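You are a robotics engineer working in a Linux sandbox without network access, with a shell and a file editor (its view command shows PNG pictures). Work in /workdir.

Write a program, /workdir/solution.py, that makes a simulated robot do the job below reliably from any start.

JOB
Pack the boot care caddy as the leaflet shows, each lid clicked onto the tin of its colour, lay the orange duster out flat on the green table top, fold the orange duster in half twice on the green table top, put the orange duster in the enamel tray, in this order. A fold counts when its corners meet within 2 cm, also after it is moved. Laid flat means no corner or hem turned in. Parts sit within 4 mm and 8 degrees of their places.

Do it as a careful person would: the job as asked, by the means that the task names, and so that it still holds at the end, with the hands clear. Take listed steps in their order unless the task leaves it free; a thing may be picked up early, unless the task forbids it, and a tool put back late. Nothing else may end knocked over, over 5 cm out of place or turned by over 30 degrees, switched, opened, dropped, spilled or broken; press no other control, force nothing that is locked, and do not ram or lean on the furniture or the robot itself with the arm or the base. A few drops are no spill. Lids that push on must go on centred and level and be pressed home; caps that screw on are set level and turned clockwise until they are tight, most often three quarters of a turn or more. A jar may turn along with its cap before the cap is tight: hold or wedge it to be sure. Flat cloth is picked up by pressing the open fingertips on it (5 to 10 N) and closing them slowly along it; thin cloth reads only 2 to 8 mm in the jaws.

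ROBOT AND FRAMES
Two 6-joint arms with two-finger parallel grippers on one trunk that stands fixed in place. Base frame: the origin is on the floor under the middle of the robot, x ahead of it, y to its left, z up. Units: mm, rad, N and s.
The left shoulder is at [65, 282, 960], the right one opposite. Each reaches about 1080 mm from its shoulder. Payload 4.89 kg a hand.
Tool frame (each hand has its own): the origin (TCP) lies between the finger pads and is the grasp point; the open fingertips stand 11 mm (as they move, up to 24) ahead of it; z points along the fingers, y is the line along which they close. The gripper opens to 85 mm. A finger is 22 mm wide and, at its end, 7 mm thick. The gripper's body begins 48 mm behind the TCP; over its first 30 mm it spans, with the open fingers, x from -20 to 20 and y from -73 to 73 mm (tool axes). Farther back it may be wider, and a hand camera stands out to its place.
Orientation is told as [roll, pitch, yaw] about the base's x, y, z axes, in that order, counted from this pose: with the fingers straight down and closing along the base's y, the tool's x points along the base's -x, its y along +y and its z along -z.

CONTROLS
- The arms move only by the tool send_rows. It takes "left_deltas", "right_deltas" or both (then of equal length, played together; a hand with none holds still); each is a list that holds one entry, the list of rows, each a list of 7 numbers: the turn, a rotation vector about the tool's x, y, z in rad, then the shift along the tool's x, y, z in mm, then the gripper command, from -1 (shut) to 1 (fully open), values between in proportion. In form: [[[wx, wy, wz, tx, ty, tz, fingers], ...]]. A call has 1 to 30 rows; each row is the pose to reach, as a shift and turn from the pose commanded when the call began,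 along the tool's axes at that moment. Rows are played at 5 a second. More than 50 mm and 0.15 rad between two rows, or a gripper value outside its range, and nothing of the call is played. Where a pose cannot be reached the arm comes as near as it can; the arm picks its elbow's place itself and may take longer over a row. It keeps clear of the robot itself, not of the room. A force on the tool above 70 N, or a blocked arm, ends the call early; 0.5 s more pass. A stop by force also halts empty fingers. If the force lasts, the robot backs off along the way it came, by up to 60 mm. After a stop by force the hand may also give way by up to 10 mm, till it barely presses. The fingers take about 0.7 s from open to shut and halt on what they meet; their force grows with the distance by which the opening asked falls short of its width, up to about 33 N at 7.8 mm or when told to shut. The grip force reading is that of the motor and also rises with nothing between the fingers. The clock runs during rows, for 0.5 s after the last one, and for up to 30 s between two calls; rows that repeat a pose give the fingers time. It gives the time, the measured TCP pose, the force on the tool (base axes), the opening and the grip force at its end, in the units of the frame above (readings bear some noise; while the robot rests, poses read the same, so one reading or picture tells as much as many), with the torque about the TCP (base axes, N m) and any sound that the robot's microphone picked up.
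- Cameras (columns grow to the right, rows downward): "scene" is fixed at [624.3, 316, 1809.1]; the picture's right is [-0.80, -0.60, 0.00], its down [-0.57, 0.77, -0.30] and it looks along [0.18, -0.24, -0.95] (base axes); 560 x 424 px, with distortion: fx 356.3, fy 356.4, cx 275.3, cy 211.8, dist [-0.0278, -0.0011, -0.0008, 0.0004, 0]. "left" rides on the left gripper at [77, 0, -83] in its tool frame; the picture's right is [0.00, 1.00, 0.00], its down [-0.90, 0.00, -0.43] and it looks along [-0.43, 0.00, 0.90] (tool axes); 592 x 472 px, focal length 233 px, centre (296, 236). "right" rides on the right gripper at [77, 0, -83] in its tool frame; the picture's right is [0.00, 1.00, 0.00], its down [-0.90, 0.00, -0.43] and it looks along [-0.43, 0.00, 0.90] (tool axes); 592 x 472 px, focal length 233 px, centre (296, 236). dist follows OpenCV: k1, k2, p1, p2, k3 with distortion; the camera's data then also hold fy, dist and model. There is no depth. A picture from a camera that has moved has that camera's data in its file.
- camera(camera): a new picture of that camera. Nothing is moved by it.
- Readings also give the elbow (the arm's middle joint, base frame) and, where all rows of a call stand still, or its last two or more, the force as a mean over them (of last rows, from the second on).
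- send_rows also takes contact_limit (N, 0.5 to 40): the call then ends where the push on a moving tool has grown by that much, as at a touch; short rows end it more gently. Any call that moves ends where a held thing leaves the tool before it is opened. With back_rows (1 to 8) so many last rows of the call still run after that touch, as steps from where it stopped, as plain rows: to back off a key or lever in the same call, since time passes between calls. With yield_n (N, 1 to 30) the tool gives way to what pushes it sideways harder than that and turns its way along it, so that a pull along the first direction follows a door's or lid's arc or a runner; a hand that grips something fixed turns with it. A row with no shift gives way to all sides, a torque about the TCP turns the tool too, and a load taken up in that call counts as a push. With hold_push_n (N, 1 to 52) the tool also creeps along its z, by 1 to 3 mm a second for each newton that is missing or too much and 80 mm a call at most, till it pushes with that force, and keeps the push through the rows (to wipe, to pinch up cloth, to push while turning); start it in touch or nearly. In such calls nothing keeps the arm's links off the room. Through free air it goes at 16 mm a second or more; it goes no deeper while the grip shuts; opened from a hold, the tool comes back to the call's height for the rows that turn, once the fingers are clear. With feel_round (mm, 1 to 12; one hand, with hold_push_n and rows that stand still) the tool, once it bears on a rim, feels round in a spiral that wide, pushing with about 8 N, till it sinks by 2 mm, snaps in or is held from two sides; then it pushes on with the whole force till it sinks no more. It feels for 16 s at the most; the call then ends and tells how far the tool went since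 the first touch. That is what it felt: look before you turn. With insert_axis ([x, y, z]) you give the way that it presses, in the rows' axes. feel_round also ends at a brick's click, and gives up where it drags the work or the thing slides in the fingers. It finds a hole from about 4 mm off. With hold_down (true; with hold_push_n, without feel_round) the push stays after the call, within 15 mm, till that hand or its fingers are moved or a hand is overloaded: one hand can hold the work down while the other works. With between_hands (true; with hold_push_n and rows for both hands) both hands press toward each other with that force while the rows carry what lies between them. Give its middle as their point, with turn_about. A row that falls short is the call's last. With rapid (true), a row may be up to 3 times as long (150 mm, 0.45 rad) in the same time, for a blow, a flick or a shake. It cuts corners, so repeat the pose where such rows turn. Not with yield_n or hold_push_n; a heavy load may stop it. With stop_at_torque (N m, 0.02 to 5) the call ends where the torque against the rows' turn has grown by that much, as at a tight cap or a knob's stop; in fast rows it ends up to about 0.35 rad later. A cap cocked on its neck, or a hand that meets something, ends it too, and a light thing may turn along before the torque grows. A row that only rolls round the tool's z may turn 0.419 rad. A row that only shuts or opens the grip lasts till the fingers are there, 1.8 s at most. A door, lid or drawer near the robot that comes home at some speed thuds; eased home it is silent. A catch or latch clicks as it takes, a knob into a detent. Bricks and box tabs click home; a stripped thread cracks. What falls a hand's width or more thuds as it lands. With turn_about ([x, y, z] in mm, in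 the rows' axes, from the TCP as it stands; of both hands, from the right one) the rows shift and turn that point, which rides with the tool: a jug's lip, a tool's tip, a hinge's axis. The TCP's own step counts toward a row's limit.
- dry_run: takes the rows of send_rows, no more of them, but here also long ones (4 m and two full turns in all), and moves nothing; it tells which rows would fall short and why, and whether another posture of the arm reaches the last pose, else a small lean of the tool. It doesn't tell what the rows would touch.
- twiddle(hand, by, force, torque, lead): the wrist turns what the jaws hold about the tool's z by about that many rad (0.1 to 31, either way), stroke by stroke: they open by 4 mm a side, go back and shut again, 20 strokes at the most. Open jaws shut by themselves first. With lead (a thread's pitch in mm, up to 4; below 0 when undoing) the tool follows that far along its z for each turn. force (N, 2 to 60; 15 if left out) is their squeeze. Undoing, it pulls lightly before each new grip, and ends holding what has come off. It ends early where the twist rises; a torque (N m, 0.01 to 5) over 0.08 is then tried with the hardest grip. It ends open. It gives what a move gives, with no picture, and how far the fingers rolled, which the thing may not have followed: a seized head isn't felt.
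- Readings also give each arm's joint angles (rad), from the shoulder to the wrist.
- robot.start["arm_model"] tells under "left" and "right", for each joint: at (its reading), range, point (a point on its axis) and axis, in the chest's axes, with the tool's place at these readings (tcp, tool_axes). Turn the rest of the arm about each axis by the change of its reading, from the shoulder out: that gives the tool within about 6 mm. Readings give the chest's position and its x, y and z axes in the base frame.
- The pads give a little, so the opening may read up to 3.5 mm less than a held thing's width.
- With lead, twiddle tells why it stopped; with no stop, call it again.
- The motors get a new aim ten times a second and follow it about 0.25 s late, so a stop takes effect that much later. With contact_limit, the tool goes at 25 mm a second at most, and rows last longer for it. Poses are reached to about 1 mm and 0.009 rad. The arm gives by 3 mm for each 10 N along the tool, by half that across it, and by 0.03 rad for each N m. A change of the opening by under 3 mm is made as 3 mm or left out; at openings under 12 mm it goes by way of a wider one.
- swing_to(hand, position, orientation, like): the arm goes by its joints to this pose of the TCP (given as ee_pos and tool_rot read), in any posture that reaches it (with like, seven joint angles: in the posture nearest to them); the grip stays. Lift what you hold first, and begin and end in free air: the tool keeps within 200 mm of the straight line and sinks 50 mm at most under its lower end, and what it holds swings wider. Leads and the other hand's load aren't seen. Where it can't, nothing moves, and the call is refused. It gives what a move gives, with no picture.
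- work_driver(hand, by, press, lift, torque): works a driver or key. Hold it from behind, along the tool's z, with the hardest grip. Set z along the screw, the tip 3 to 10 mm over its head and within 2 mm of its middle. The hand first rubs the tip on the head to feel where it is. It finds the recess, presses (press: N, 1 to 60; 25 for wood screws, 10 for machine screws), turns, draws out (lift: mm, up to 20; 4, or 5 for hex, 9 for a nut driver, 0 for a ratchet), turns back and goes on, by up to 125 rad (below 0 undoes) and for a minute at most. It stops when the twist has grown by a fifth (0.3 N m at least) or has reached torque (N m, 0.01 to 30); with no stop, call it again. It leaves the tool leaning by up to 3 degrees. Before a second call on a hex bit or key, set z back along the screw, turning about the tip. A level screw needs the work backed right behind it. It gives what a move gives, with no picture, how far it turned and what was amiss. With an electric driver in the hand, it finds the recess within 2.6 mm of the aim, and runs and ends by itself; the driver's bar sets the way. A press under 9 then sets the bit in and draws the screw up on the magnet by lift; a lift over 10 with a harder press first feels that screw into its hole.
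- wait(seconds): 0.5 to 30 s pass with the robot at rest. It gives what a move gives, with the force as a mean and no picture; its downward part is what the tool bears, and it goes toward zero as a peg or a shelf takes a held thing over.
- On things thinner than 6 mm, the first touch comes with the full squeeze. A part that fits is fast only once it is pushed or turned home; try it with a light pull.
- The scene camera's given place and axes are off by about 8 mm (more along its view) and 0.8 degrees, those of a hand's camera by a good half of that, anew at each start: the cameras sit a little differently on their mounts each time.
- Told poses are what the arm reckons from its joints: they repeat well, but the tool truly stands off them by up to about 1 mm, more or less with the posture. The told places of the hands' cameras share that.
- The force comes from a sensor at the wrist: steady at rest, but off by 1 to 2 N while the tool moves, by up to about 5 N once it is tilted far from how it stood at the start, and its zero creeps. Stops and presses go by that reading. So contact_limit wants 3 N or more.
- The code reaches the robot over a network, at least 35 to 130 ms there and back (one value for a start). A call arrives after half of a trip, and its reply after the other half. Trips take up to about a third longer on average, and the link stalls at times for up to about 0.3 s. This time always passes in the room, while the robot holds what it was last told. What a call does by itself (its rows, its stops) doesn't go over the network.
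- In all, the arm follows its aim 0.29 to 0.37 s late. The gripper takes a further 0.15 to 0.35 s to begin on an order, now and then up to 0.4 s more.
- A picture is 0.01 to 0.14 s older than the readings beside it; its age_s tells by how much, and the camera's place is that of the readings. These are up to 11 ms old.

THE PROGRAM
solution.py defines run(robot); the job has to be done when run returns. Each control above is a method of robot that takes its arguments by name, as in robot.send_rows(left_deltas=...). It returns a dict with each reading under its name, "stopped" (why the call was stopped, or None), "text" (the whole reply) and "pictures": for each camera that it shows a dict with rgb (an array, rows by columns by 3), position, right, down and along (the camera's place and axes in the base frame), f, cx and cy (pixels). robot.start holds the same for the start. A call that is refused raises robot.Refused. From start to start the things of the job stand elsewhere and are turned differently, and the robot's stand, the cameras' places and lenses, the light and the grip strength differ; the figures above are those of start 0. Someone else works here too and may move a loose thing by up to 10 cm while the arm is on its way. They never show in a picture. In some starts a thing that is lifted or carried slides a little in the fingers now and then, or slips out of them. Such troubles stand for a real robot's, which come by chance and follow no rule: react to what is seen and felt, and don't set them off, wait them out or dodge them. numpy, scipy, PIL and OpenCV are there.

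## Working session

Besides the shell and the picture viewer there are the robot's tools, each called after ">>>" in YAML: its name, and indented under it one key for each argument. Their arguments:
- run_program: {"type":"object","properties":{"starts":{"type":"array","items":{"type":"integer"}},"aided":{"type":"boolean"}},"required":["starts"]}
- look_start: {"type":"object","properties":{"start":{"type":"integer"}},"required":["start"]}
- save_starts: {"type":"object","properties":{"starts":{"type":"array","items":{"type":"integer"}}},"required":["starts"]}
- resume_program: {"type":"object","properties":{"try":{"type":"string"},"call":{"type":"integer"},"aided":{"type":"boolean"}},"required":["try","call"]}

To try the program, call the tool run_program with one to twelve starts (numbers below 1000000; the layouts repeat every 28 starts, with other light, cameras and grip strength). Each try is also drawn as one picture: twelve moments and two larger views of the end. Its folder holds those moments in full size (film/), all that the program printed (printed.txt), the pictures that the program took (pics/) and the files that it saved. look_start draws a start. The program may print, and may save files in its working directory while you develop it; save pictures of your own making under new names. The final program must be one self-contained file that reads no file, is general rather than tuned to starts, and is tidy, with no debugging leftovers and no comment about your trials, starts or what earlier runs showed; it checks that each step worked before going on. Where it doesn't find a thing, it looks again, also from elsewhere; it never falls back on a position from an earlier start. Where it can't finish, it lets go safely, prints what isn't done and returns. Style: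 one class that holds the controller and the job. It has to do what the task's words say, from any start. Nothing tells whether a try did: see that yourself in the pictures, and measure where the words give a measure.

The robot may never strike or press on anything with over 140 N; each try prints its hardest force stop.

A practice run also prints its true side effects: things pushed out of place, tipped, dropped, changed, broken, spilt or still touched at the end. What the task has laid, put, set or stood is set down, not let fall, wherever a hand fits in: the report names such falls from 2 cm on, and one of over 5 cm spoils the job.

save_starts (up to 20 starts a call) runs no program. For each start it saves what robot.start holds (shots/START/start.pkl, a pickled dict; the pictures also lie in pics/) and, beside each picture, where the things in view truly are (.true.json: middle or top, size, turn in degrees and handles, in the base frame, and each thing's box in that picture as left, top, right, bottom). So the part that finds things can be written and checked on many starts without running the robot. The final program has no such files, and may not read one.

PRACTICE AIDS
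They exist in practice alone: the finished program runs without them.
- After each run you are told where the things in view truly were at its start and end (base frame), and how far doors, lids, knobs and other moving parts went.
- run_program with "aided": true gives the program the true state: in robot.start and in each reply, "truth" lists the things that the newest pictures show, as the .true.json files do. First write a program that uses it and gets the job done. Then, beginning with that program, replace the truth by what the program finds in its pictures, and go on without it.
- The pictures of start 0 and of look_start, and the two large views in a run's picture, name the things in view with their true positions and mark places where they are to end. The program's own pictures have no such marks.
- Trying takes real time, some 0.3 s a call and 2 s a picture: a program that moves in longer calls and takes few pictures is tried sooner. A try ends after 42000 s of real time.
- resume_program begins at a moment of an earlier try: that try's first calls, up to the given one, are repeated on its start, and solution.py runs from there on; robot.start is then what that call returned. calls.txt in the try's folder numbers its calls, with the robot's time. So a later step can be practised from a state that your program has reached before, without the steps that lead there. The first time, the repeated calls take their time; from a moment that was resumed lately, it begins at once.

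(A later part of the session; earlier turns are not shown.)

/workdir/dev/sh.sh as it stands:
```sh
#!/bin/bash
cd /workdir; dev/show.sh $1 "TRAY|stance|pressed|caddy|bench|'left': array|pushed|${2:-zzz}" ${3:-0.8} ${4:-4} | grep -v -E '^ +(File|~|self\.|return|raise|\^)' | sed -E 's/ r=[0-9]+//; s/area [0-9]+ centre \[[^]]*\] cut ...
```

View /workdir/v/a.png

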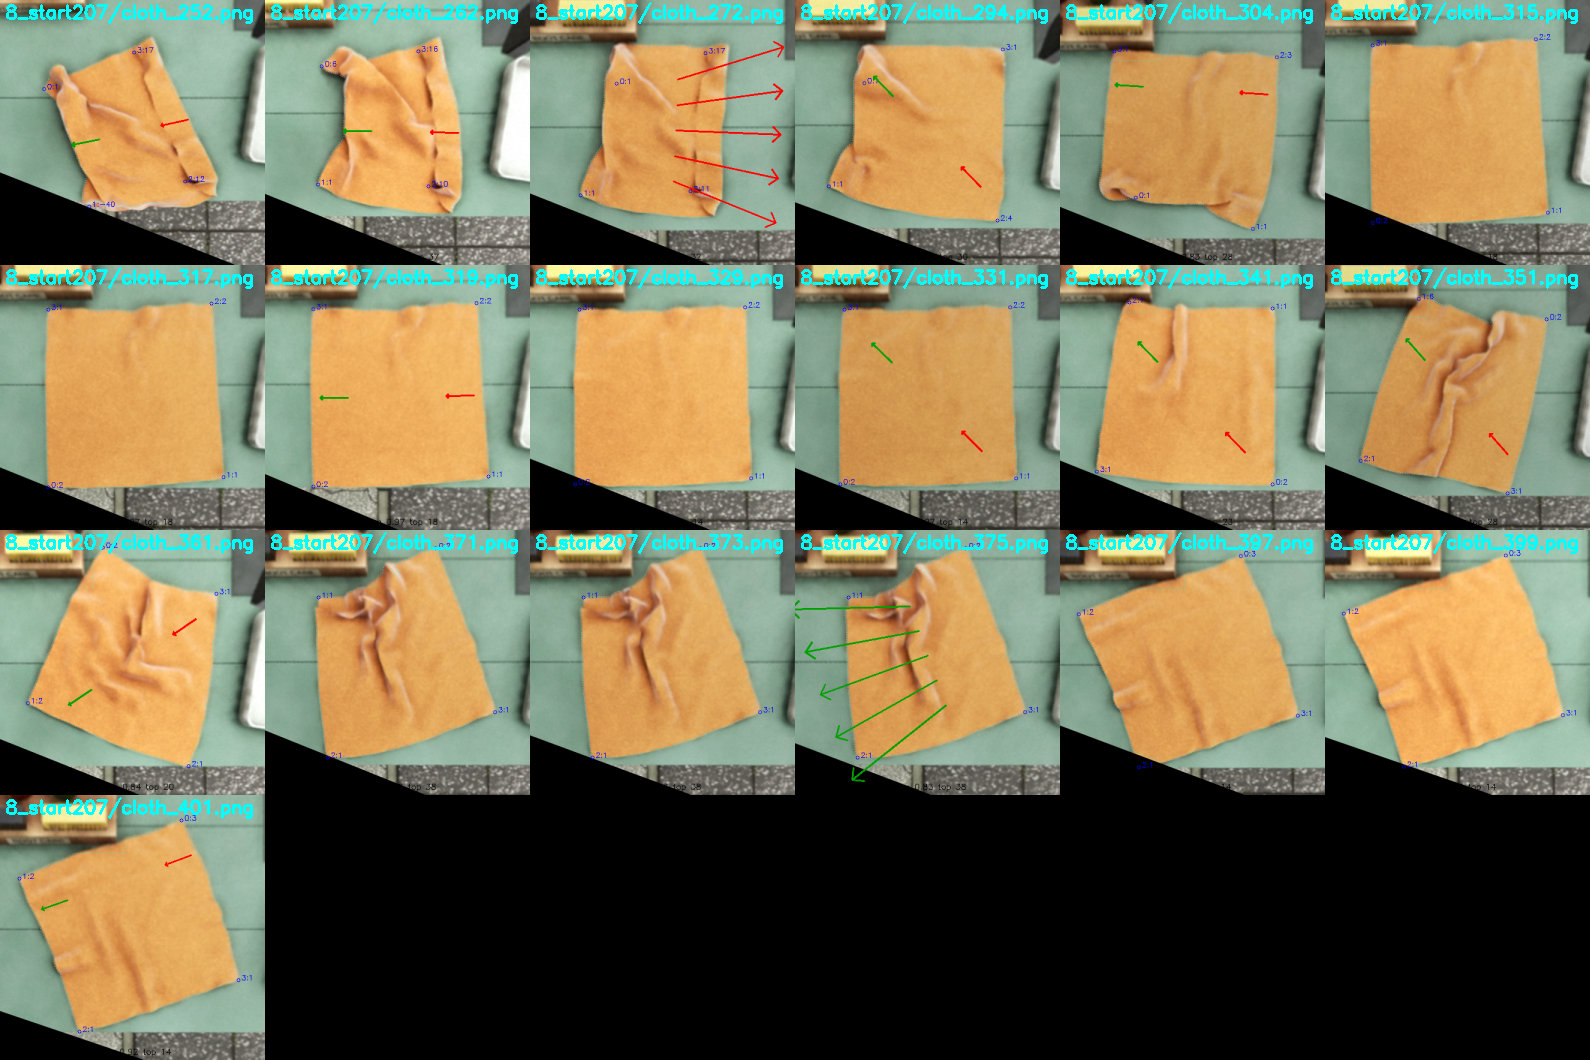

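```bash
cd /workdir; grep -n "black brush" runs/058_start200/dbg.txt | head -9 | sed -E 's/ r=[0-9]+//' | cut -c1-200; cat src/e_caddy.py
```

```text
46:110 t=177 TOOK black brush pitch 30 hold [-20.7   0.   45.6] room 63.0 4.2 roll 1.5 w 28.0 err [ 0.2 -0.2  0. ] yaw 0.4 tilt 0.0/0 @110
47:112 t=180  inhand black brush e 1.05 s 0.35 d [ 0.3  0.  -0.2] 0.0 | e 0.25 s 0.90 d [-15.7  -0.9   0.7] -13.1 | exp err [-0.  -1.1 -1.3] yaw 0.1 tilt 1.5/2 @112
49:115 t=184 touch black brush [-0.1  0.  14.9] F [-0.6  2.1  0.3] w 28.0
50:116 t=185 pushed black brush [-0.2 -0.2 14.9] F [-0.7  1.5 11.4] w 28.0
52:117 t=202 felt black brush [-4.1  4.6 13.3] F [-2.7 -1.4  8.2] w 28.0
53:118 t=203 touch black brush [-3.7  5.2 13. ] F [-0.8  1.3  0.2] w 28.0
54:120 t=205  inhand black brush e 0.78 s 0.59 d [-4.9  1.   1.5] 0.0 | e 0.45 s 0.78 d [-22.5  -0.1  -0.7] -16.0 | exp err [ -1.5 -12.    5.2] yaw -0.4 tilt 6.5/11 @120
56:123 t=208 touch black brush [ 0.  -0.  13.1] F [ 0.   1.9 -0.3] w 28.0
57:124 t=210 pushed black brush [ 0.1  0.2 12.8] F [-1.2  2.  11.2] w 28.0
    # ---------------------------------------------------------------- packing the caddy

    def seat(self, name):
        return compose(self.things[CADDY], (np.array(SEATS[name], float), np.eye(3)))

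    @staticmethod
    def hold(shape, pitch, shift):
        """The tool's pose in the frame of a part that it grips at this pitch, so far from its middle."""
        axes = tool_axes(0, pitch)
        tip = np.array([shift + 6 * np.tan(pitch), 0, GRIP_HEIGHT[shape] + 11 * abs(np.sin(pitch))])
        return tip - fingertip(2 * SIZE[shape][1]) * axes[:, 2], axes

    def best_turn(self, name, pose, hold, spare, lift, rolls=(0,)):
        """The turn of a part about its upright axis, and its roll, that suit the hand best at this pose."""
        hand, shape = self.packer, shape_of(name)
        others = {other: place for other, place in self.things.items() if other != name}
        best = None
        for yaw in np.radians(np.arange(0, 360, 180 if shape == "brush" else 12)):
            for roll in rolls:
                twist = spin(yaw) @ turn((roll, 0, 0))
                tool = compose((pose[0], pose[1] @ twist), hold)
                if self.reaches(hand, tool, 3) and self.reaches(hand, raised(tool, lift), 3):
                    room = self.room(tool, 2 * SIZE[shape][1] + spare, others)
                    cost = (160 * abs(roll) + 1.5 * abs(self.posture(hand, tool)[2])
                            - 0.4 * min(room, 15) - 5 * min(room - 1.5, 0))
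                    if best is None or cost < best.cost:
                        best = SimpleNamespace(cost=cost, twist=twist, roll=roll, room=room, tool=tool)
                    break
        return best

    def plan(self, name):
        """Chooses how to hold a part so that the hand reaches, and has room at, both ends of its way."""
        shape = shape_of(name)
        rolls = np.radians(sorted(np.arange(-18, 19, 1.5), key=abs)) if shape == "brush" else (0,)
        pitches = np.radians(sorted(np.arange(-30, 31, 5), key=abs))
        best = None
        for pitch, shift in itertools.product(pitches, (0, -12, 12, -24, 24) if shape == "brush" else (0,)):
            cost = 20 * abs(pitch) + 0.1 * abs(shift)
            if best and cost - 10 > best.cost:
                continue
            hold = self.hold(shape, pitch, shift)
            put = self.best_turn(name, self.seat(name), hold, 5, 28, rolls)
            take = put and self.best_turn(name, self.things[name], hold, 12, 40, rolls[:13])
            if take and (best is None or cost + put.cost + take.cost < best.cost):
                best = SimpleNamespace(cost=cost + put.cost + take.cost, hold=hold, put=put, take=take)
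        return best

    def take(self, name):
        """Picks a part up from the table; gives the plan by which it is held."""
        hand, shape = self.packer, shape_of(name)
        width, height = 2 * SIZE[shape][1], SIZE[shape][2]
        for _ in range(4):
            if name not in self.things and not self.search(name):
                return None
            plan, before = self.plan(name), self.things[name]
            if plan is None:
                return None
            opening = width + np.clip(8 + plan.take.room, 7, 16)
            over = raised(plan.take.tool, 92 - GRIP_HEIGHT[shape])
            self.travel(hand, over, over[0][2], opening=opening, settle=2)
            if not self.update(self.look(hand), before[0], 170, name):
                self.search(name)
                continue
            plan = self.plan(name)
            if plan is None or np.linalg.norm(self.things[name][0] - before[0]) > 25:
                continue
            tool = plan.take.tool
            opening = width + np.clip(8 + plan.take.room, 7, 16)
            self.travel(hand, raised(tool, max(height, 34) + 8 - GRIP_HEIGHT[shape]), over[0][2] - 3,
                        opening=opening, settle=1)
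            if not self.move(hand, tool, contact_limit=5):
                self.grip(hand, 0)
                if abs(self.width(hand) - width + 0.5) < 3:
                    return plan
                self.grip(hand, opening)
            self.move(hand, raised(self.pose(hand), 80))
        return None

    def holds(self, name):
        return abs(self.width(self.packer) - 2 * SIZE[shape_of(name)][1] + 0.5) < 4

    def carry_height(self, name, goal):
        """The level of a carried part's foot that takes it and the hand over all that stands on its way."""
        start, level = self.pose(self.packer)[0], TABLE + 62
        for other, (position, _) in self.things.items():
            gap = min(np.linalg.norm((start + share * (goal - start) - position)[:2]) for share in np.linspace(0, 1, 30))
            if other != name and gap < 130:
                level = max(level, position[2] + SIZE[shape_of(other)][2] + 12)
        return level

    def see_in_hand(self, view, name, held):
        """Where a held part sits in the tool's frame, as it may have slid or tipped between the pads."""
        tool = self.pose(self.packer)
        expected = compose(tool, held)
        lengthwise, closing, upright = expected[1].T

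        def shift(direction, size):
            return (*size * direction, 0, 0, 0)

        def tip(size):
            return (*np.cross(upright * SIZE[shape_of(name)][2], size * closing), *size * closing)

        firm = self.fit(view, name, expected, [shift(lengthwise, 2.5)], slight=[shift(closing, 2)])
        loose = [self.fit(view, name, expected, [shift(lengthwise, size), shift(upright, size), tip(0.03 * size)],
                          slight=[shift(closing, 2)]) for size in (3, 7, 14)]
        fit = min(filter(None, loose), key=lambda fit: fit.error, default=None)
        self.dbg_hand(name, view, firm, fit, expected)  #DBG
        if firm and (fit is None or firm.error < fit.error + (0.35 if name == "black brush" else 0.15)):
            fit = firm
        return compose(invert(tool), fit.pose) if fit and fit.support > 0.6 else None

    def see_caddy(self, view, others):
        """Brings the caddy's pose up to date from a view; tells how far it had moved."""
        before = self.things[CADDY]
        fit = self.fit(view, CADDY, before, self.level_freedoms("caddy", 6), others)
        if not fit or fit.support < 0.7:
            fit = self.detect(view, [CADDY], before[0], 260).get(CADDY)
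        self.dbg_caddy(view, fit)  #DBG
        if not fit or fit.support < 0.7:
            return None
        self.things[CADDY] = fit.pose
        self.things.update({name: self.seat(name) for name in self.packed})
        return np.linalg.norm(fit.pose[0] - before[0]) + 100 * np.linalg.norm(fit.pose[1][:, 0] - before[1][:, 0])

    def over_seat(self, name, plan, held, height):
        """The tool pose that has a held part's foot so high over its seat, as upright as the arm can make it."""
        position, axes = self.seat(name)
        planned = axes @ plan.put.twist @ plan.hold[1]
        tipped = Rotation.from_matrix(axes @ plan.put.twist @ held[1].T @ planned.T).as_rotvec()
        for share in (1, 0.75, 0.5, 0.25, 0) if np.linalg.norm(tipped) > 0.05 else (0,):
            tool = turn(share * tipped) @ planned
            pose = position - tool @ held[0], tool
            if self.reaches(self.packer, raised(pose, 20)):
                break
        return raised(pose, height)

    def sight_seat(self, name, plan, held):
        """Hovers over a part's seat until the caddy is seen to stand still; gives how the part is held."""
        hand = self.packer
        for attempt in range(5):
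            seat = self.seat(name)[0]
            over = self.over_seat(name, plan, held, TABLE + 62 - seat[2])
            level = self.carry_height(name, seat) + plan.hold[0][2]
            self.travel(hand, over, level, settle=2)
            for rise in (0, 70, 160):
                if rise:
                    self.move(hand, raised(over, rise), settle=2)
                if not self.holds(name):
                    return None
                view = self.look(hand)
                held = held if rise else self.see_in_hand(view, name, held) or held
                others = {other: pose for other, pose in self.things.items() if other != CADDY}
                moved = self.see_caddy(view, {**others, name: compose(self.pose(hand), held)})
                if moved is not None:
                    break
            if moved is None or moved < 12:
                break
        return held

    def put(self, name, plan):
        """Carries the held part to its seat, sets it in and lets go."""
        hand, shape = self.packer, shape_of(name)
        held, depth = invert(plan.hold), 8 if shape == "lid" else 14
        del self.things[name]
        for _ in range(4):
            held = self.sight_seat(name, plan, held)
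            if held is None:
                return False
            home = self.over_seat(name, plan, held, 0)
            for _ in range(2):
                self.move(hand, raised(home, depth + 4 + 14 * abs(plan.put.roll)), settle=1)
            self.move(hand, raised(home, -3), contact_limit=6)
            self.dbg('touch', name, self.pose(hand)[0] - home[0])  #DBG
            if self.pose(hand)[0][2] - home[0][2] > depth / 2 and self.holds(name):
                self.press(hand, 10, 3)
                self.dbg('pushed', name, self.pose(hand)[0] - home[0])  #DBG
            if self.pose(hand)[0][2] - home[0][2] > depth / 2 and self.holds(name):
                self.press(hand, 12, 5, feel_round=5)
                self.dbg('felt', name, self.pose(hand)[0] - home[0])  #DBG
                self.move(hand, raised(self.pose(hand), home[0][2] - 3 - self.pose(hand)[0][2]), contact_limit=6)
                self.dbg('touch', name, self.pose(hand)[0] - home[0])  #DBG
            if self.pose(hand)[0][2] - home[0][2] < depth / 2:
                break
        else:
            return False
        self.grip(hand, 2 * SIZE[shape][1] + np.clip(3 + plan.put.room, 5, 10))
        self.move(hand, raised(self.pose(hand), 30 if shape == "lid" else 60))
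        return True

    def click(self, name):
        """Presses a lid home on its tin with the shut fingertips."""
        hand, axes = self.packer, self.pose(self.packer)[1]
        lowest = fingertip(0) * axes[:, 2] - 9 * np.clip(10 * axes[2, 0], -1, 1) * axes[:, 0]
        top = self.seat(name)[0] + SIZE["lid"][2] * UP - lowest, axes
        self.move(hand, raised(top, 25), opening=0, settle=3)
        self.move(hand, raised(top, -3), contact_limit=5)
        self.dbg('on lid', name, self.pose(hand)[0] - top[0])  #DBG
        for _ in range(2):
            if not self.snapped():
                self.press(hand, 52, 8)
                self.dbg('pressed', name, self.pose(hand)[0] - top[0])  #DBG
        self.move(hand, raised(top, 50))
        return self.snapped()

    def snapped(self):
        return any("snap" in sound or "click" in sound for sound in self.heard)

    def sits(self, name):
        """Looks whether a part stands in its seat, from a second side if the first leaves doubt."""
        others = {other: pose for other, pose in self.things.items() if other != CADDY}
        for twist in (0.0, 0.9):
            view = self.look_at(self.packer, self.seat(name)[0] + 20 * UP, 190, twist, opening=85)
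            self.see_caddy(view, {**others, name: self.seat(name)})
            seat = self.seat(name)
            fit = self.fit(view, name, seat, self.level_freedoms(shape_of(name), 2), others)
            self.dbg_sits(name, view, fit, others)  #DBG
            if (fit and fit.support > (0.5 if shape_of(name) == "bottle" else 0.65) and np.linalg.norm(fit.pose[0] - seat[0]) < 5
                    and self.colour_match(view, name, fit.pose, others) > 0.5):
                return True
        return False

    def pack(self):
        for name in SEATS:
            for _ in range(3):
                plan = self.take(name)
                self.dbg_plan(name, plan)  #DBG
                self.heard.clear()
                if plan and self.put(name, plan) and (shape_of(name) != "lid" or self.click(name)) and self.sits(name):
                    self.packed.append(name)
                    self.things[name] = self.seat(name)
                    break
            else:
                return False
        return True
```

```bash
cd /workdir; cp src/f_cloth.py dev/f_cloth_v4.txt; cp src/e_caddy.py dev/e_caddy_v1.txt; grep -h -E " felt " runs/008*/dbg.txt runs/01[23]*/dbg.txt runs/044*/dbg.txt runs/058*/dbg.txt | sed -E 's/ r=[0-9]+//' | cut -c1-90; grep -h -c " touch " runs/058*/dbg.txt | tr '\n' ' '; grep -h " pushed [a-z]* [lbt]" runs/044*/dbg.txt runs/058*/dbg.txt | grep -v tip | wc -l; sed -n 1,45p src/a_head.py; grep -n "def distance_to" -A14 src/a_head.py; grep -n "def patch" -A6 src/a_head.py; sed -n 60,161p src/d_survey.py
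```

```text
 48 t=90 felt green tin [-1.5  0.   0.4] F [ 0.7 -0.4  1.8] w 50.0
 48 t=90 felt green tin [ 0.9 -0.1  1. ] F [-0.1  0.2  1.1] w 50.1
 48 t=102 felt green tin [-2.8 -5.8  0.6] F [ 5.5 -1.1  7. ] w 49.6
 48 t=88 felt green tin [-1.   0.9  0.4] F [ 0.2 -0.7  1.3] w 49.5
 48 t=85 felt green tin [ 0.   0.2 -0.2] F [-0.2  0.2  0.5] w 49.5
 20 t=61 felt black tin [ 5.2 -2.7 -2.5] F [0.7 4.5 7.6] w 49.5
 20 t=46 felt black tin [ 0.9 -0.2  1.1] F [0.5 0.1 0.4] w 49.7
 36 t=72 felt red tin [ 1.5 -0.8 -0.2] F [0.  0.1 0.9] w 49.7
 20 t=45 felt black tin [0.  0.3 0.4] F [-0.3  0.4  0.4] w 49.7
131 t=225 felt black brush [-1.   2.6  7.5] F [ 1.  -1.   0.8] w 28.1
117 t=199 felt black brush [-1.2  1.7  0.9] F [0.4 0.7 0.1] w 27.9
 35 t=73 felt red tin [-1.5  0.5  0.6] F [0.2 0.2 0.9] w 49.5
117 t=202 felt black brush [-4.1  4.6 13.3] F [-2.7 -1.4  8.2] w 28.0
125 t=227 felt black brush [ 2.5  6.  12.9] F [-3.9  2.6  7.9] w 28.0
133 t=251 felt black brush [ 0.8 -3.6 10.6] F [-0.2  0.5  5.8] w 28.0
 50 t=90 felt red tin [ 0.7 -0.6  0.2] F [0.6 0.5 1.9] w 49.9
145 t=245 felt oil bottle [ 1.3 -2.  -2.8] F [-0.5 -0.9  0.7] w 27.7
 35 t=81 felt red tin [ 0.2  5.3 -0.9] F [-4.9 -2.2  8.1] w 49.5
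 62 t=110 felt green tin [-0.8  0.1  0.9] F [-0.1 -0.7  1.2] w 49.6
10 10 13 9 10 10 9 10 10 9 9 9 15
"""Packs the boot care caddy, then flattens and folds the duster and lays it in the tray."""
import itertools
from types import SimpleNamespace

import cv2
import numpy as np
from scipy import ndimage
from scipy.optimize import least_squares
from scipy.spatial.transform import Rotation

TABLE, TABLE_DEPTH = 740.0, 520.0
UP = np.array([0.0, 0.0, 1.0])
DOWNWARD = np.diag([-1.0, 1.0, -1.0])
SIDE, OTHER = {"left": 1, "right": -1}, {"left": "right", "right": "left"}
LENS = np.array([77.0, 0.0, -83.0])

# Half length, half width and height of each shape, whose frame sits in the middle of its foot.
SIZE = {"caddy": (125, 58, 26), "tin": (25, 25, 34), "lid": (28.5, 28.5, 12),
        "brush": (48, 14, 34), "bottle": (14, 14, 75), "tray": (100, 95, 25)}
# Where the foot of each part belongs in the caddy's frame, in the order of the leaflet.
SEATS = {"black tin": (-92, 22, 12), "red tin": (-24, 22, 12), "green tin": (44, 22, 12),
         "black lid": (-92, 22, 38), "red lid": (-24, 22, 38), "green lid": (44, 22, 38),
         "black brush": (-62, -35, 12), "yellow brush": (62, -35, 12), "oil bottle": (103, 22, 12)}
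# Height of the fingertips over the foot of a part when it is gripped.
GRIP_HEIGHT = {"tin": 18, "lid": 2, "brush": 19, "bottle": 27}
CADDY, TRAY = "wooden caddy", "white tray"
# The length of the duster's side.
SHEET = 300.0
# How often the duster is looked at and worked on before it is given up.
ROUNDS = 40
# The bottle's outline as radius and height, from its foot to the top of its cap.
BOTTLE = np.array([(0, 0.9), (14, 0.9), (14, 15.3), (14, 44), (13.8, 51), (8.8, 62.5), (8.8, 73.6), (0, 73.6)])


def unit(v):
    return v / np.maximum(np.linalg.norm(v, axis=-1, keepdims=True), 1e-9)


def turn(vector):
    return Rotation.from_rotvec(vector).as_matrix()


def spin(angle):
    return turn(angle * UP)

102:def distance_to(shape, points):
103-    """Signed distance from points, given in a shape's frame, to its bounding solid."""
104-    half_x, half_y, height = SIZE[shape]
105-    if half_x == half_y:
106-        radius = np.interp(points[..., 2], *BOTTLE[4:7].T[::-1]) if shape == "bottle" else half_x
107-        sides = [np.hypot(points[..., 0], points[..., 1]) - radius]
108-    else:
109-        sides = [abs(points[..., 0]) - half_x, abs(points[..., 1]) - half_y]
110-    sides = np.stack(sides + [abs(points[..., 2] - height / 2) - height / 2])
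111-    return np.linalg.norm(np.maximum(sides, 0), axis=0) + np.minimum(sides.max(0), 0)
112-
113-
114-def outline(name, eye):
115-    """Edges of a thing as seen from eye: points, tangents and whether they brighten outward."""
116-    shape, edges = shape_of(name), []
63:def patch(xs, ys):
64-    """Points that cover a level rectangle."""
65-    return np.array(list(itertools.product(np.linspace(*xs, 7), np.linspace(*ys, 7))))
66-
67-
68-def depth_in(rim, place):
69-    """How far a place lies within an outline."""
            if group:
                group[1].append(fit)
            else:
                groups.append((name, [fit]))

        def misfit(values):
            errors = [values[:3] / 20, values[3:6] / 0.04]
            for (name, fits), (dx, dy, yaw) in zip(groups, values[6:].reshape(-1, 3)):
                errors.append([0.01 * yaw])
                for fit in fits:
                    axes = spin(yaw) @ fits[0].pose[1] if name == CADDY else fit.pose[1]
                    points = fits[0].pose[0] + (dx, dy, 0) + fit.local @ axes.T
                    pixels = self.project(fit.view, points, self.camera_pose(fit.view, values[:6]))
                    errors.append(fit.trust * np.sum((pixels - fit.pixels) * fit.normals, 1))
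            return np.concatenate(errors)

        start = np.concatenate([self.mount.get(hand, np.zeros(6)), np.zeros(3 * len(groups))])
        for scale in (2.0, 0.4):
            start = least_squares(misfit, start, loss="cauchy", f_scale=scale, x_scale="jac", max_nfev=15).x
        self.mount[hand] = start[:6]

    def find_caddy(self, views):
        """Goes to look at the likeliest places of the caddy until it is seen well."""
        guesses = [guess for view in views for guess in self.guess_blocks(view, CADDY, (700, 0), 700)
                   if self.on_table(guess[1])]
        places = [guess[1] for guess in sorted(guesses, key=lambda guess: -guess[0])]
        tried = []
        for place in places[:6] + self.table_spots():
            if any(np.linalg.norm(place - other) < 90 for other in tried):
                continue
            tried.append(place)
            hand = "left" if place[1] > 0 else "right"
            view = self.look_at(hand, place, 290, opening=85)
            fits = []
            for depth in (0, -7, 7, -14, 14, -21, 21):
                self.mount[hand] = np.array([0, 0, depth, 0, 0, 0], float)
                self.aim(view)
                fits += [(fit, self.mount[hand]) for fit in self.detect(view, [CADDY], place, 300).values()]
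                if fits and fits[-1][0].merit > 0.9:
                    break
            fit, self.mount[hand] = max(fits, key=lambda pair: pair[0].merit, default=(None, np.zeros(6)))
            self.aim(view)
            if fit and fit.merit > 0.68:
                self.things[CADDY] = fit.pose
                return view
        return None

    def table_spots(self):
        """Places from which the table within the arms' reach can be searched."""
        spots = [at((x, y), TABLE) for y in range(-600, 700, 200) for x in range(350, 1000, 200)]
        return [spot for spot in spots if self.on_table(spot, 30)]

    def survey(self):
        """Finds the table, the caddy and its parts, and calibrates the camera of the hand that packs."""
        views = [self.prepare(camera, picture) for camera, picture in self.state["pictures"].items()]
        self.map_table(views)
        first = self.find_caddy(views)
        if first is None:
            return False
        hand = self.packer = "left" if self.things[CADDY][0][1] > 0 else "right"
        self.park(OTHER[hand])
        views.append(first)
        self.map_table(views)
        along, backward = self.table.axes[:, 0], self.table.axes[:, 1]
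        caddy = self.things[CADDY][0]
        front = caddy + backward * (self.table.low[1] + 150 - caddy @ backward)
        inward = along * np.sign((self.table.low[0] + self.table.high[0]) / 2 - caddy @ along)
        for shift, twist in ((0, 1.4), (230, 0.0), (100, -1.4)):
            views.append(self.look_at(hand, front + shift * inward, 270, twist))
        self.map_table(views)
        own = [view for view in views if view.camera == hand]
        for _ in range(2):
            sightings = []
            for view in own:
                self.aim(view)
                sightings += self.detect(view, [CADDY, *SEATS], front + 100 * inward + 80 * backward, 400).items()
            self.calibrate(hand, [(name, fit) for name, fit in sightings
                                  if shape_of(name) in ("caddy", "lid", "tin") and fit.merit > 0.65])
        for name, fit in sorted(sightings, key=lambda sighting: sighting[1].merit * sighting[1].shown):
            self.things[name] = fit.pose
        for name in SEATS:
            if name not in self.things:
                self.search(name)
        return True

    def update(self, view, centre, reach, wanted):
        """Brings the places of the loose parts up to date from a view; tells whether it shows the wanted one."""
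        found = self.detect(view, [name for name in SEATS if name not in self.packed], centre, reach)
        for name, fit in found.items():
            if fit.shown > 0.7 if name == wanted else fit.shown > 0.9 and fit.merit > 0.75:
                self.things[name] = fit.pose
        return wanted in found and found[wanted].shown > 0.7

    def search(self, name):
        """Looks over the table for a part, beginning where it or the caddy was last seen."""
        last = self.things.pop(name, self.things[CADDY])[0]
        spots = sorted(self.table_spots(), key=lambda spot: np.linalg.norm(spot - last))
        for spot in [at(last, TABLE)] + spots[:8]:
            if self.update(self.look_at(self.packer, spot, 270, opening=85), spot, 300, name):
                return True
        return False
```

```bash
cd /workdir && wc -l src/*.py && cat src/a_head.py
```

```text
   206 src/a_head.py
   166 src/b_motion.py
   258 src/c_vision.py
   161 src/d_survey.py
   235 src/e_caddy.py
   776 src/f_cloth.py
    19 src/y_run.py
   111 src/z_debug.py
  1932 total
"""Packs the boot care caddy, then flattens and folds the duster and lays it in the tray."""
import itertools
from types import SimpleNamespace

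import cv2
import numpy as np
from scipy import ndimage
from scipy.optimize import least_squares
from scipy.spatial.transform import Rotation

TABLE, TABLE_DEPTH = 740.0, 520.0
UP = np.array([0.0, 0.0, 1.0])
DOWNWARD = np.diag([-1.0, 1.0, -1.0])
SIDE, OTHER = {"left": 1, "right": -1}, {"left": "right", "right": "left"}
LENS = np.array([77.0, 0.0, -83.0])

# Half length, half width and height of each shape, whose frame sits in the middle of its foot.
SIZE = {"caddy": (125, 58, 26), "tin": (25, 25, 34), "lid": (28.5, 28.5, 12),
        "brush": (48, 14, 34), "bottle": (14, 14, 75), "tray": (100, 95, 25)}
# Where the foot of each part belongs in the caddy's frame, in the order of the leaflet.
SEATS = {"black tin": (-92, 22, 12), "red tin": (-24, 22, 12), "green tin": (44, 22, 12),
         "black lid": (-92, 22, 38), "red lid": (-24, 22, 38), "green lid": (44, 22, 38),
         "black brush": (-62, -35, 12), "yellow brush": (62, -35, 12), "oil bottle": (103, 22, 12)}
# Height of the fingertips over the foot of a part when it is gripped.
GRIP_HEIGHT = {"tin": 18, "lid": 2, "brush": 19, "bottle": 27}
CADDY, TRAY = "wooden caddy", "white tray"
# The length of the duster's side.
SHEET = 300.0
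# How often the duster is looked at and worked on before it is given up.
ROUNDS = 40
# The bottle's outline as radius and height, from its foot to the top of its cap.
BOTTLE = np.array([(0, 0.9), (14, 0.9), (14, 15.3), (14, 44), (13.8, 51), (8.8, 62.5), (8.8, 73.6), (0, 73.6)])


def unit(v):
    return v / np.maximum(np.linalg.norm(v, axis=-1, keepdims=True), 1e-9)


def turn(vector):
    return Rotation.from_rotvec(vector).as_matrix()


def spin(angle):
    return turn(angle * UP)


def wrap(angle):
    return (angle + np.pi) % (2 * np.pi) - np.pi


def heading(v):
    return np.arctan2(v[1], v[0])


def ramp(x, low, high):
    return np.clip((x - low) / (high - low), 0, 1)


def toward(angle):
    return np.array([np.cos(angle), np.sin(angle)])


def patch(xs, ys):
    """Points that cover a level rectangle."""
    return np.array(list(itertools.product(np.linspace(*xs, 7), np.linspace(*ys, 7))))


def depth_in(rim, place):
    """How far a place lies within an outline."""
    return cv2.pointPolygonTest(rim.astype(np.float32), tuple(map(float, place)), True)


def at(xy, z):
    return np.array([xy[0], xy[1], z], float)


def shape_of(name):
    return name.split()[-1]


def circle(radius, z, count, centre=(0, 0)):
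    """Points on a level circle, with their tangents."""
    angles = (np.arange(count) + 0.5) * 2 * np.pi / count
    out = np.stack([np.cos(angles), np.sin(angles), 0 * angles], 1)
    return at(centre, z) + radius * out, np.cross(UP, out)


def stretch(a, b, count):
    """Points along a straight edge, short of its ends, with their tangents."""
    a, b = np.asarray(a, float), np.asarray(b, float)
    share = (np.arange(count)[:, None] + 1) / (count + 1)
    return a + share * (b - a), np.tile(unit(b - a), (count, 1))


def rectangle(half_x, half_y, z, gap, centre=(0, 0)):
    """The four sides of a level rectangle, counter-clockwise."""
    corners = [at(centre, z) + (sx * half_x, sy * half_y, 0) for sx, sy in ((-1, -1), (1, -1), (1, 1), (-1, 1))]
    return [stretch(a, b, max(4, int(np.linalg.norm(b - a) / gap)))
            for a, b in zip(corners, corners[1:] + corners[:1])]


def distance_to(shape, points):
    """Signed distance from points, given in a shape's frame, to its bounding solid."""
    half_x, half_y, height = SIZE[shape]
    if half_x == half_y:
        radius = np.interp(points[..., 2], *BOTTLE[4:7].T[::-1]) if shape == "bottle" else half_x
        sides = [np.hypot(points[..., 0], points[..., 1]) - radius]
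    else:
        sides = [abs(points[..., 0]) - half_x, abs(points[..., 1]) - half_y]
    sides = np.stack(sides + [abs(points[..., 2] - height / 2) - height / 2])
    return np.linalg.norm(np.maximum(sides, 0), axis=0) + np.minimum(sides.max(0), 0)


def outline(name, eye):
    """Edges of a thing as seen from eye: points, tangents and whether they brighten outward."""
    shape, edges = shape_of(name), []
    if shape == "lid":
        edges = [(*circle(16.75, 12, 36), 1), (*circle(20.3, 12, 36), -1)]
    elif shape == "tin":
        far = np.linalg.norm(eye) > 170
        edges = [(*circle(24.6, 34, 48), -1)] + [(*circle(22.15, 34, 48), 1)] * int(far and name != "green tin")
    elif name == "black brush":
        edges = [(*side, 0) for side in rectangle(46.7, 13.2, 33.8, 4) for _ in range(3 if side[1][0, 1] else 1)]
    elif shape == "brush":
        for top, low in zip(rectangle(47.5, 13.7, 33.3, 4), rectangle(47.7, 14, 20, 4)):
            facing = np.cross(top[1][0], UP) @ (eye - top[0][0]) > 0
            side = top if not facing else (low[0][::2], low[1][::2])
            edges += [(*side, 0)] * (3 if side[1][0, 1] else 1)
    elif shape == "tray":
        for top, low in zip(rectangle(100, 95, 25, 8), rectangle(100, 95, 1, 8)):
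            points, tangents = low if np.cross(top[1][0], UP) @ (eye - top[0][0]) > 0 else top
            edges += [(points[2:-2], tangents[2:-2], -1)]
    elif shape == "caddy":
        for top, low in zip(rectangle(125.2, 58.2, 26, 6), rectangle(125, 58, 0, 12)):
            facing = np.cross(top[1][0], UP) @ (eye - top[0][0]) > 0
            edges += [(*top, 0)] + [(*low, 0)] * int(facing)
        for part, seat in SEATS.items():
            if shape_of(part) == "brush":
                edges += [(*side, 0) for side in rectangle(48.8, 14.85, 26, 6, seat)]
            elif shape_of(part) != "lid":
                radius = SIZE[shape_of(part)][0] * 1.012 + 0.35
                edges += [(*circle(radius, 26, int(radius * 1.2), seat), 0)]
    else:
        rim, tangents = circle(1, 0, 28)
        facing = []
        for (r0, z0), (r1, z1) in zip(BOTTLE, BOTTLE[1:]):
            facing.append((z1 - z0) * (rim @ eye - r0) - (r1 - r0) * (eye[2] - z0) > 0)
            limb = (r0 + (r1 - r0) * (eye[2] - z0) / (z1 - z0)) / np.hypot(*eye[:2]) if z1 > z0 else 2
            for side in (-1, 1) if abs(limb) < 1 else ():
                out = spin(heading(eye) + side * np.arccos(limb))[:, 0]
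                edges += [(*stretch(r0 * out + z0 * UP, r1 * out + z1 * UP, int((z1 - z0) / 3)), 0)]
        for (r, z), below, above in zip(BOTTLE[1:], facing, facing[1:]):
            shown = (below != above) | (below & (z in BOTTLE[[2, 3, 5], 1]))
            edges += [((r * rim + z * UP)[shown], tangents[shown], 0)]
    points, tangents = (np.concatenate([edge[k] for edge in edges]) for k in (0, 1))
    return points, tangents, np.concatenate([np.full(len(edge[0]), edge[2]) for edge in edges])


def fingertip(width):
    """How far the fingertips stand ahead of the TCP at this opening."""
    return np.sqrt(57.0 ** 2 - (width / 2 - 5) ** 2) - 31.9


def hand_hulls(width):
    """Corners of convex pieces that together cover the gripper, in the tool frame."""
    tip, half = fingertip(width), width / 2
    pieces = [[(11, half, tip), (11, half + 7, tip), (11, half, tip - 38), (11, half + 11, tip - 33)],
              [(14, half + 2, tip - 38), (14, half + 24, tip - 33), (20, half, tip - 46),
               (20, 8, -58), (14, half + 30, tip - 52), (14, max(half + 31, 50), -62)]]
    hulls = [np.array([(sx * x, side * y, z) for x, y, z in piece for sx in (-1, 1)], float)
             for piece in pieces for side in (-1, 1)]
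    return hulls + [np.array(list(itertools.product((-30, 30), (-36, 36), (-70, -54))), float)]


def tool_axes(yaw, pitch=0.0):
    """Fingers down, the camera's side facing away from yaw; pitch leans the fingertips toward yaw."""
    return spin(yaw) @ turn((0, -pitch, 0)) @ DOWNWARD


def pointing(direction, lean):
    """The rotation vector that leans downward fingers so far toward a heading."""
    return lean * np.cross(at(toward(direction), 0), UP)


def split(axes):
    """The level rotation vector and the yaw that make up a tool's orientation."""
    sideways = np.cross(-UP, axes[:, 2])
    lean = unit(sideways) * np.arctan2(np.linalg.norm(sideways), -axes[2, 2])
    return lean, heading(-(turn(-lean) @ axes)[:, 0])


def compose(outer, inner):
    return outer[0] + outer[1] @ inner[0], outer[1] @ inner[1]


def invert(pose):
    return -pose[0] @ pose[1], pose[1].T


def raised(pose, by):
    return pose[0] + by * UP, pose[1]


class Job:
    """The controller and the job."""
```

```bash
cd /workdir && cat src/b_motion.py
```

```text
    def __init__(self, robot):
        self.robot = robot
        self.state = dict(robot.start)
        self.opening = {hand: 85.0 for hand in SIDE}
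        self.table_colour, self.mount, self.calibrated = {}, {}, set()
        self.heard = []
        self.things, self.packed = {}, []
        self.table = None
        self.packer = "left"
        self.pinched = {}
        self.largest, self.tried = 0.0, []
        self.ground = self.bench = self.duster = self.crease = None
        self.lifts = itertools.count()

    # ---------------------------------------------------------------- moving

    def pose(self, hand):
        axes = Rotation.from_euler("xyz", self.state[hand + "_tool_rot"]).as_matrix() @ DOWNWARD
        return np.array(self.state[hand + "_ee_pos"], float), axes

    def width(self, hand):
        return float(np.clip(self.state[hand + "_width"], 0, 85))

    def force(self, hand):
        return np.array(self.state[hand + "_contact_force"], float)

    def shoulder(self, hand):
        return np.array(self.state["chest position"]) + (60, 420 * SIDE[hand], 0)

    def posture(self, hand, pose):
        """The stretch from shoulder to wrist, the arm's heading and the wrist's roll and bend for a tool pose."""
        position, axes = pose
        x, y, z = position - 242 * axes[:, 2] - self.shoulder(hand)
        radius = np.sqrt(max(x * x + y * y - 133.5 ** 2, 1))
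        bearing = np.arctan2(y, x) + SIDE[hand] * np.arctan2(133.5, radius)
        cos, sin = np.cos(bearing), np.sin(bearing)
        link = axes.T @ (-sin, cos, 0)
        link = np.array([-link[1], link[0], 0]) / max(np.hypot(link[0], link[1]), 1e-6)
        offset = 100 * axes @ link
        out = offset[0] * cos + offset[1] * sin
        reach = np.hypot(radius - out, z - offset[2])
        forearm = np.arccos(np.clip((reach ** 2 + 392 ** 2 - 425 ** 2) / (2 * 392 * reach), -1, 1))
        bend = np.arctan2(radius - out, z - offset[2]) + forearm + np.arctan2(offset[2], out)
        return reach, bearing, np.arctan2(link[1], -link[0]), bend

    def reaches(self, hand, pose, margin=0):
        reach, _, roll, bend = self.posture(hand, pose)
        return 170 < reach < 811 - margin and abs(roll) < 2.75 and bend < 4.68

    def limbs(self, hand, pose):
        """Balls that cover the forearm, wrist and hand at a tool pose, as centres and radii."""
        position, axes = pose
        bearing = spin(self.posture(hand, pose)[1])
        inward = -SIDE[hand] * bearing[:, 1]
        link = unit(np.cross(axes[:, 2], bearing[:, 1])) * np.sign(-axes[2, 2])
        third = position - 242 * axes[:, 2]
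        second = third - 100 * link
        first = second - 127 * inward
        span = first - self.shoulder(hand)
        length = min(np.linalg.norm(span), 816)
        along = (length ** 2 + 425 ** 2 - 392 ** 2) / (2 * length)
        elbow = (self.shoulder(hand) + along * unit(span)
                 + np.sqrt(max(425 ** 2 - along ** 2, 0)) * np.cross(unit(span), bearing[:, 1]))
        pieces = [(elbow, first, 46), (first - 20 * inward, second, 48), (second - 20 * link, third, 48),
                  (third - 20 * axes[:, 2], position - 80 * axes[:, 2], 48),
                  (position + axes @ (0, -35, -40), position + axes @ (0, 35, -40), 25),
                  (position + axes @ (40, 0, -110), position + axes @ LENS, 32)]
        return (np.concatenate([np.linspace(a, b, 8) for a, b, _ in pieces]),
                np.repeat([radius for *_, radius in pieces], 8))

    def gap(self, poses):
        """The room between the two arms at these tool poses."""
        (left, left_radii), (right, right_radii) = (self.limbs(hand, poses[hand]) for hand in SIDE)
        return (np.linalg.norm(left[:, None] - right, axis=-1) - left_radii[:, None] - right_radii).min()

    def path(self, hand, start, goal, step=45.0):
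        """Poses from start to goal, turning the way round that the wrist allows."""
        (lean0, yaw0), (lean1, yaw1) = split(start[1]), split(goal[1])
        (bearing0, roll0), (bearing1, roll1) = self.posture(hand, start)[1:3], self.posture(hand, goal)[1:3]
        likely = wrap(bearing1 - bearing0) - (roll1 - roll0)
        swing = likely + wrap(yaw1 - yaw0 - likely)
        count = int(max(np.linalg.norm(goal[0] - start[0]) / step,
                        np.hypot(swing, np.linalg.norm(lean1 - lean0)) / 0.135)) + 1
        poses = []
        for share in np.arange(1, count + 1) / count:
            position = start[0] + share * (goal[0] - start[0])
            axes = turn(lean0 + share * (lean1 - lean0)) @ tool_axes(yaw0 + share * swing)
            poses.append((position, axes))
        return poses

    def within_reach(self, hand, pose):
        """The pose, drawn toward the shoulder as far as the arm needs."""
        inward = unit((self.shoulder(hand) - pose[0]) * (1, 1, 0))
        for _ in range(3):
            pose = pose[0] + inward * max(self.posture(hand, pose)[0] - 812, 0), pose[1]
        return pose

    def play(self, tracks, **options):
        """Plays each hand's list of (position, axes, opening); tells why it stopped early, if it did."""
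        count = max(map(len, tracks.values()))
        tracks = {hand: track + track[-1:] * (count - len(track)) for hand, track in tracks.items()}
        origins = {hand: self.pose(hand) for hand in SIDE}
        gaps = [self.gap({**origins, **{hand: track[row][:2] for hand, track in tracks.items()}}) for row in range(count)]
        if min(gaps) < min(12, self.gap(origins) - 3):
            raise RuntimeError("the arms would meet")
        for first in range(0, count, 30):
            deltas = {}
            for hand, track in tracks.items():
                rows, (origin, frame) = track[first:first + 30], origins[hand]
                deltas[hand + "_deltas"] = [[[*Rotation.from_matrix(frame.T @ axes).as_rotvec().tolist(),
                                              *((position - origin) @ frame).tolist(), 2 * opening / 85 - 1]
                                             for position, axes, opening in rows]]
                origins[hand], self.opening[hand] = rows[-1][:2], rows[-1][2]
            self.state.update(self.robot.send_rows(**deltas, **options))
            self.heard += [line for line in self.state["text"].splitlines() if line.startswith("heard")]
            if self.state["stopped"]:
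                break
        return self.state["stopped"]

    def route(self, hand, goals, step=45.0):
        poses = [self.pose(hand)]
        for goal in goals:
            poses += self.path(hand, poses[-1], goal, step)
        rows = poses[:1]
        for pose in poses[1:]:
            rows += self.path(hand, rows[-1], self.within_reach(hand, pose), 49.0)
        return rows[1:]

    def move(self, hand, *goals, opening=None, step=45.0, settle=0, **options):
        opening = self.opening[hand] if opening is None else float(opening)
        track = [(*pose, opening) for pose in self.route(hand, goals, step)]
        return self.play({hand: track + track[-1:] * settle}, **options)

    def grip(self, hand, opening, rows=2):
        return self.play({hand: [(*self.pose(hand), float(opening))] * rows})

    def travel(self, hand, goal, height, **options):
        """Goes to a pose with the TCP no lower than height while it moves sideways."""
        here = self.pose(hand)
        goals = [raised(here, height - here[0][2])] if here[0][2] < height - 2 else []
        goals += [raised(goal, height - goal[0][2])] if goal[0][2] < height - 2 else []
        return self.move(hand, *goals, goal, **options)

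    def press(self, hand, force, rows, **options):
        """Pushes straight down with this force."""
        position, axes = self.pose(hand)
        return self.play({hand: [(position, axes, self.opening[hand])] * rows},
                         hold_push_n=force, insert_axis=(-UP @ axes).tolist(), **options)

    def park(self, hand):
        """Takes a hand out of the way, high up in front of its own shoulder."""
        place = at(self.shoulder(hand) + (400, 0, 0), TABLE + 290)
        if np.linalg.norm(self.pose(hand)[0] - place) > 20:
            self.travel(hand, (place, tool_axes(0)), TABLE + 160)

    def room(self, pose, opening, things):
        """How much room the hand has at a pose, from these things and from the leaflets behind the table."""
        hulls = hand_hulls(opening)
        local = np.concatenate([((hull[:, None] + hull) / 2)[np.triu_indices(len(hull))] for hull in hulls] + [[LENS]])
        points = pose[0] + local @ pose[1].T
        girth = np.where(np.arange(len(points)) == len(points) - 1, 30, 0)
        gaps = [self.table.back - 35 + 0.25 * (points[:, 2] - TABLE) - points @ self.table.axes[:, 1]]
        gaps += [distance_to(shape_of(name), (points - position) @ axes) for name, (position, axes) in things.items()
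                 if np.linalg.norm(position[:2] - pose[0][:2]) < 130 + SIZE[shape_of(name)][0]]
        return (np.min(gaps, 0) - girth).min()
```

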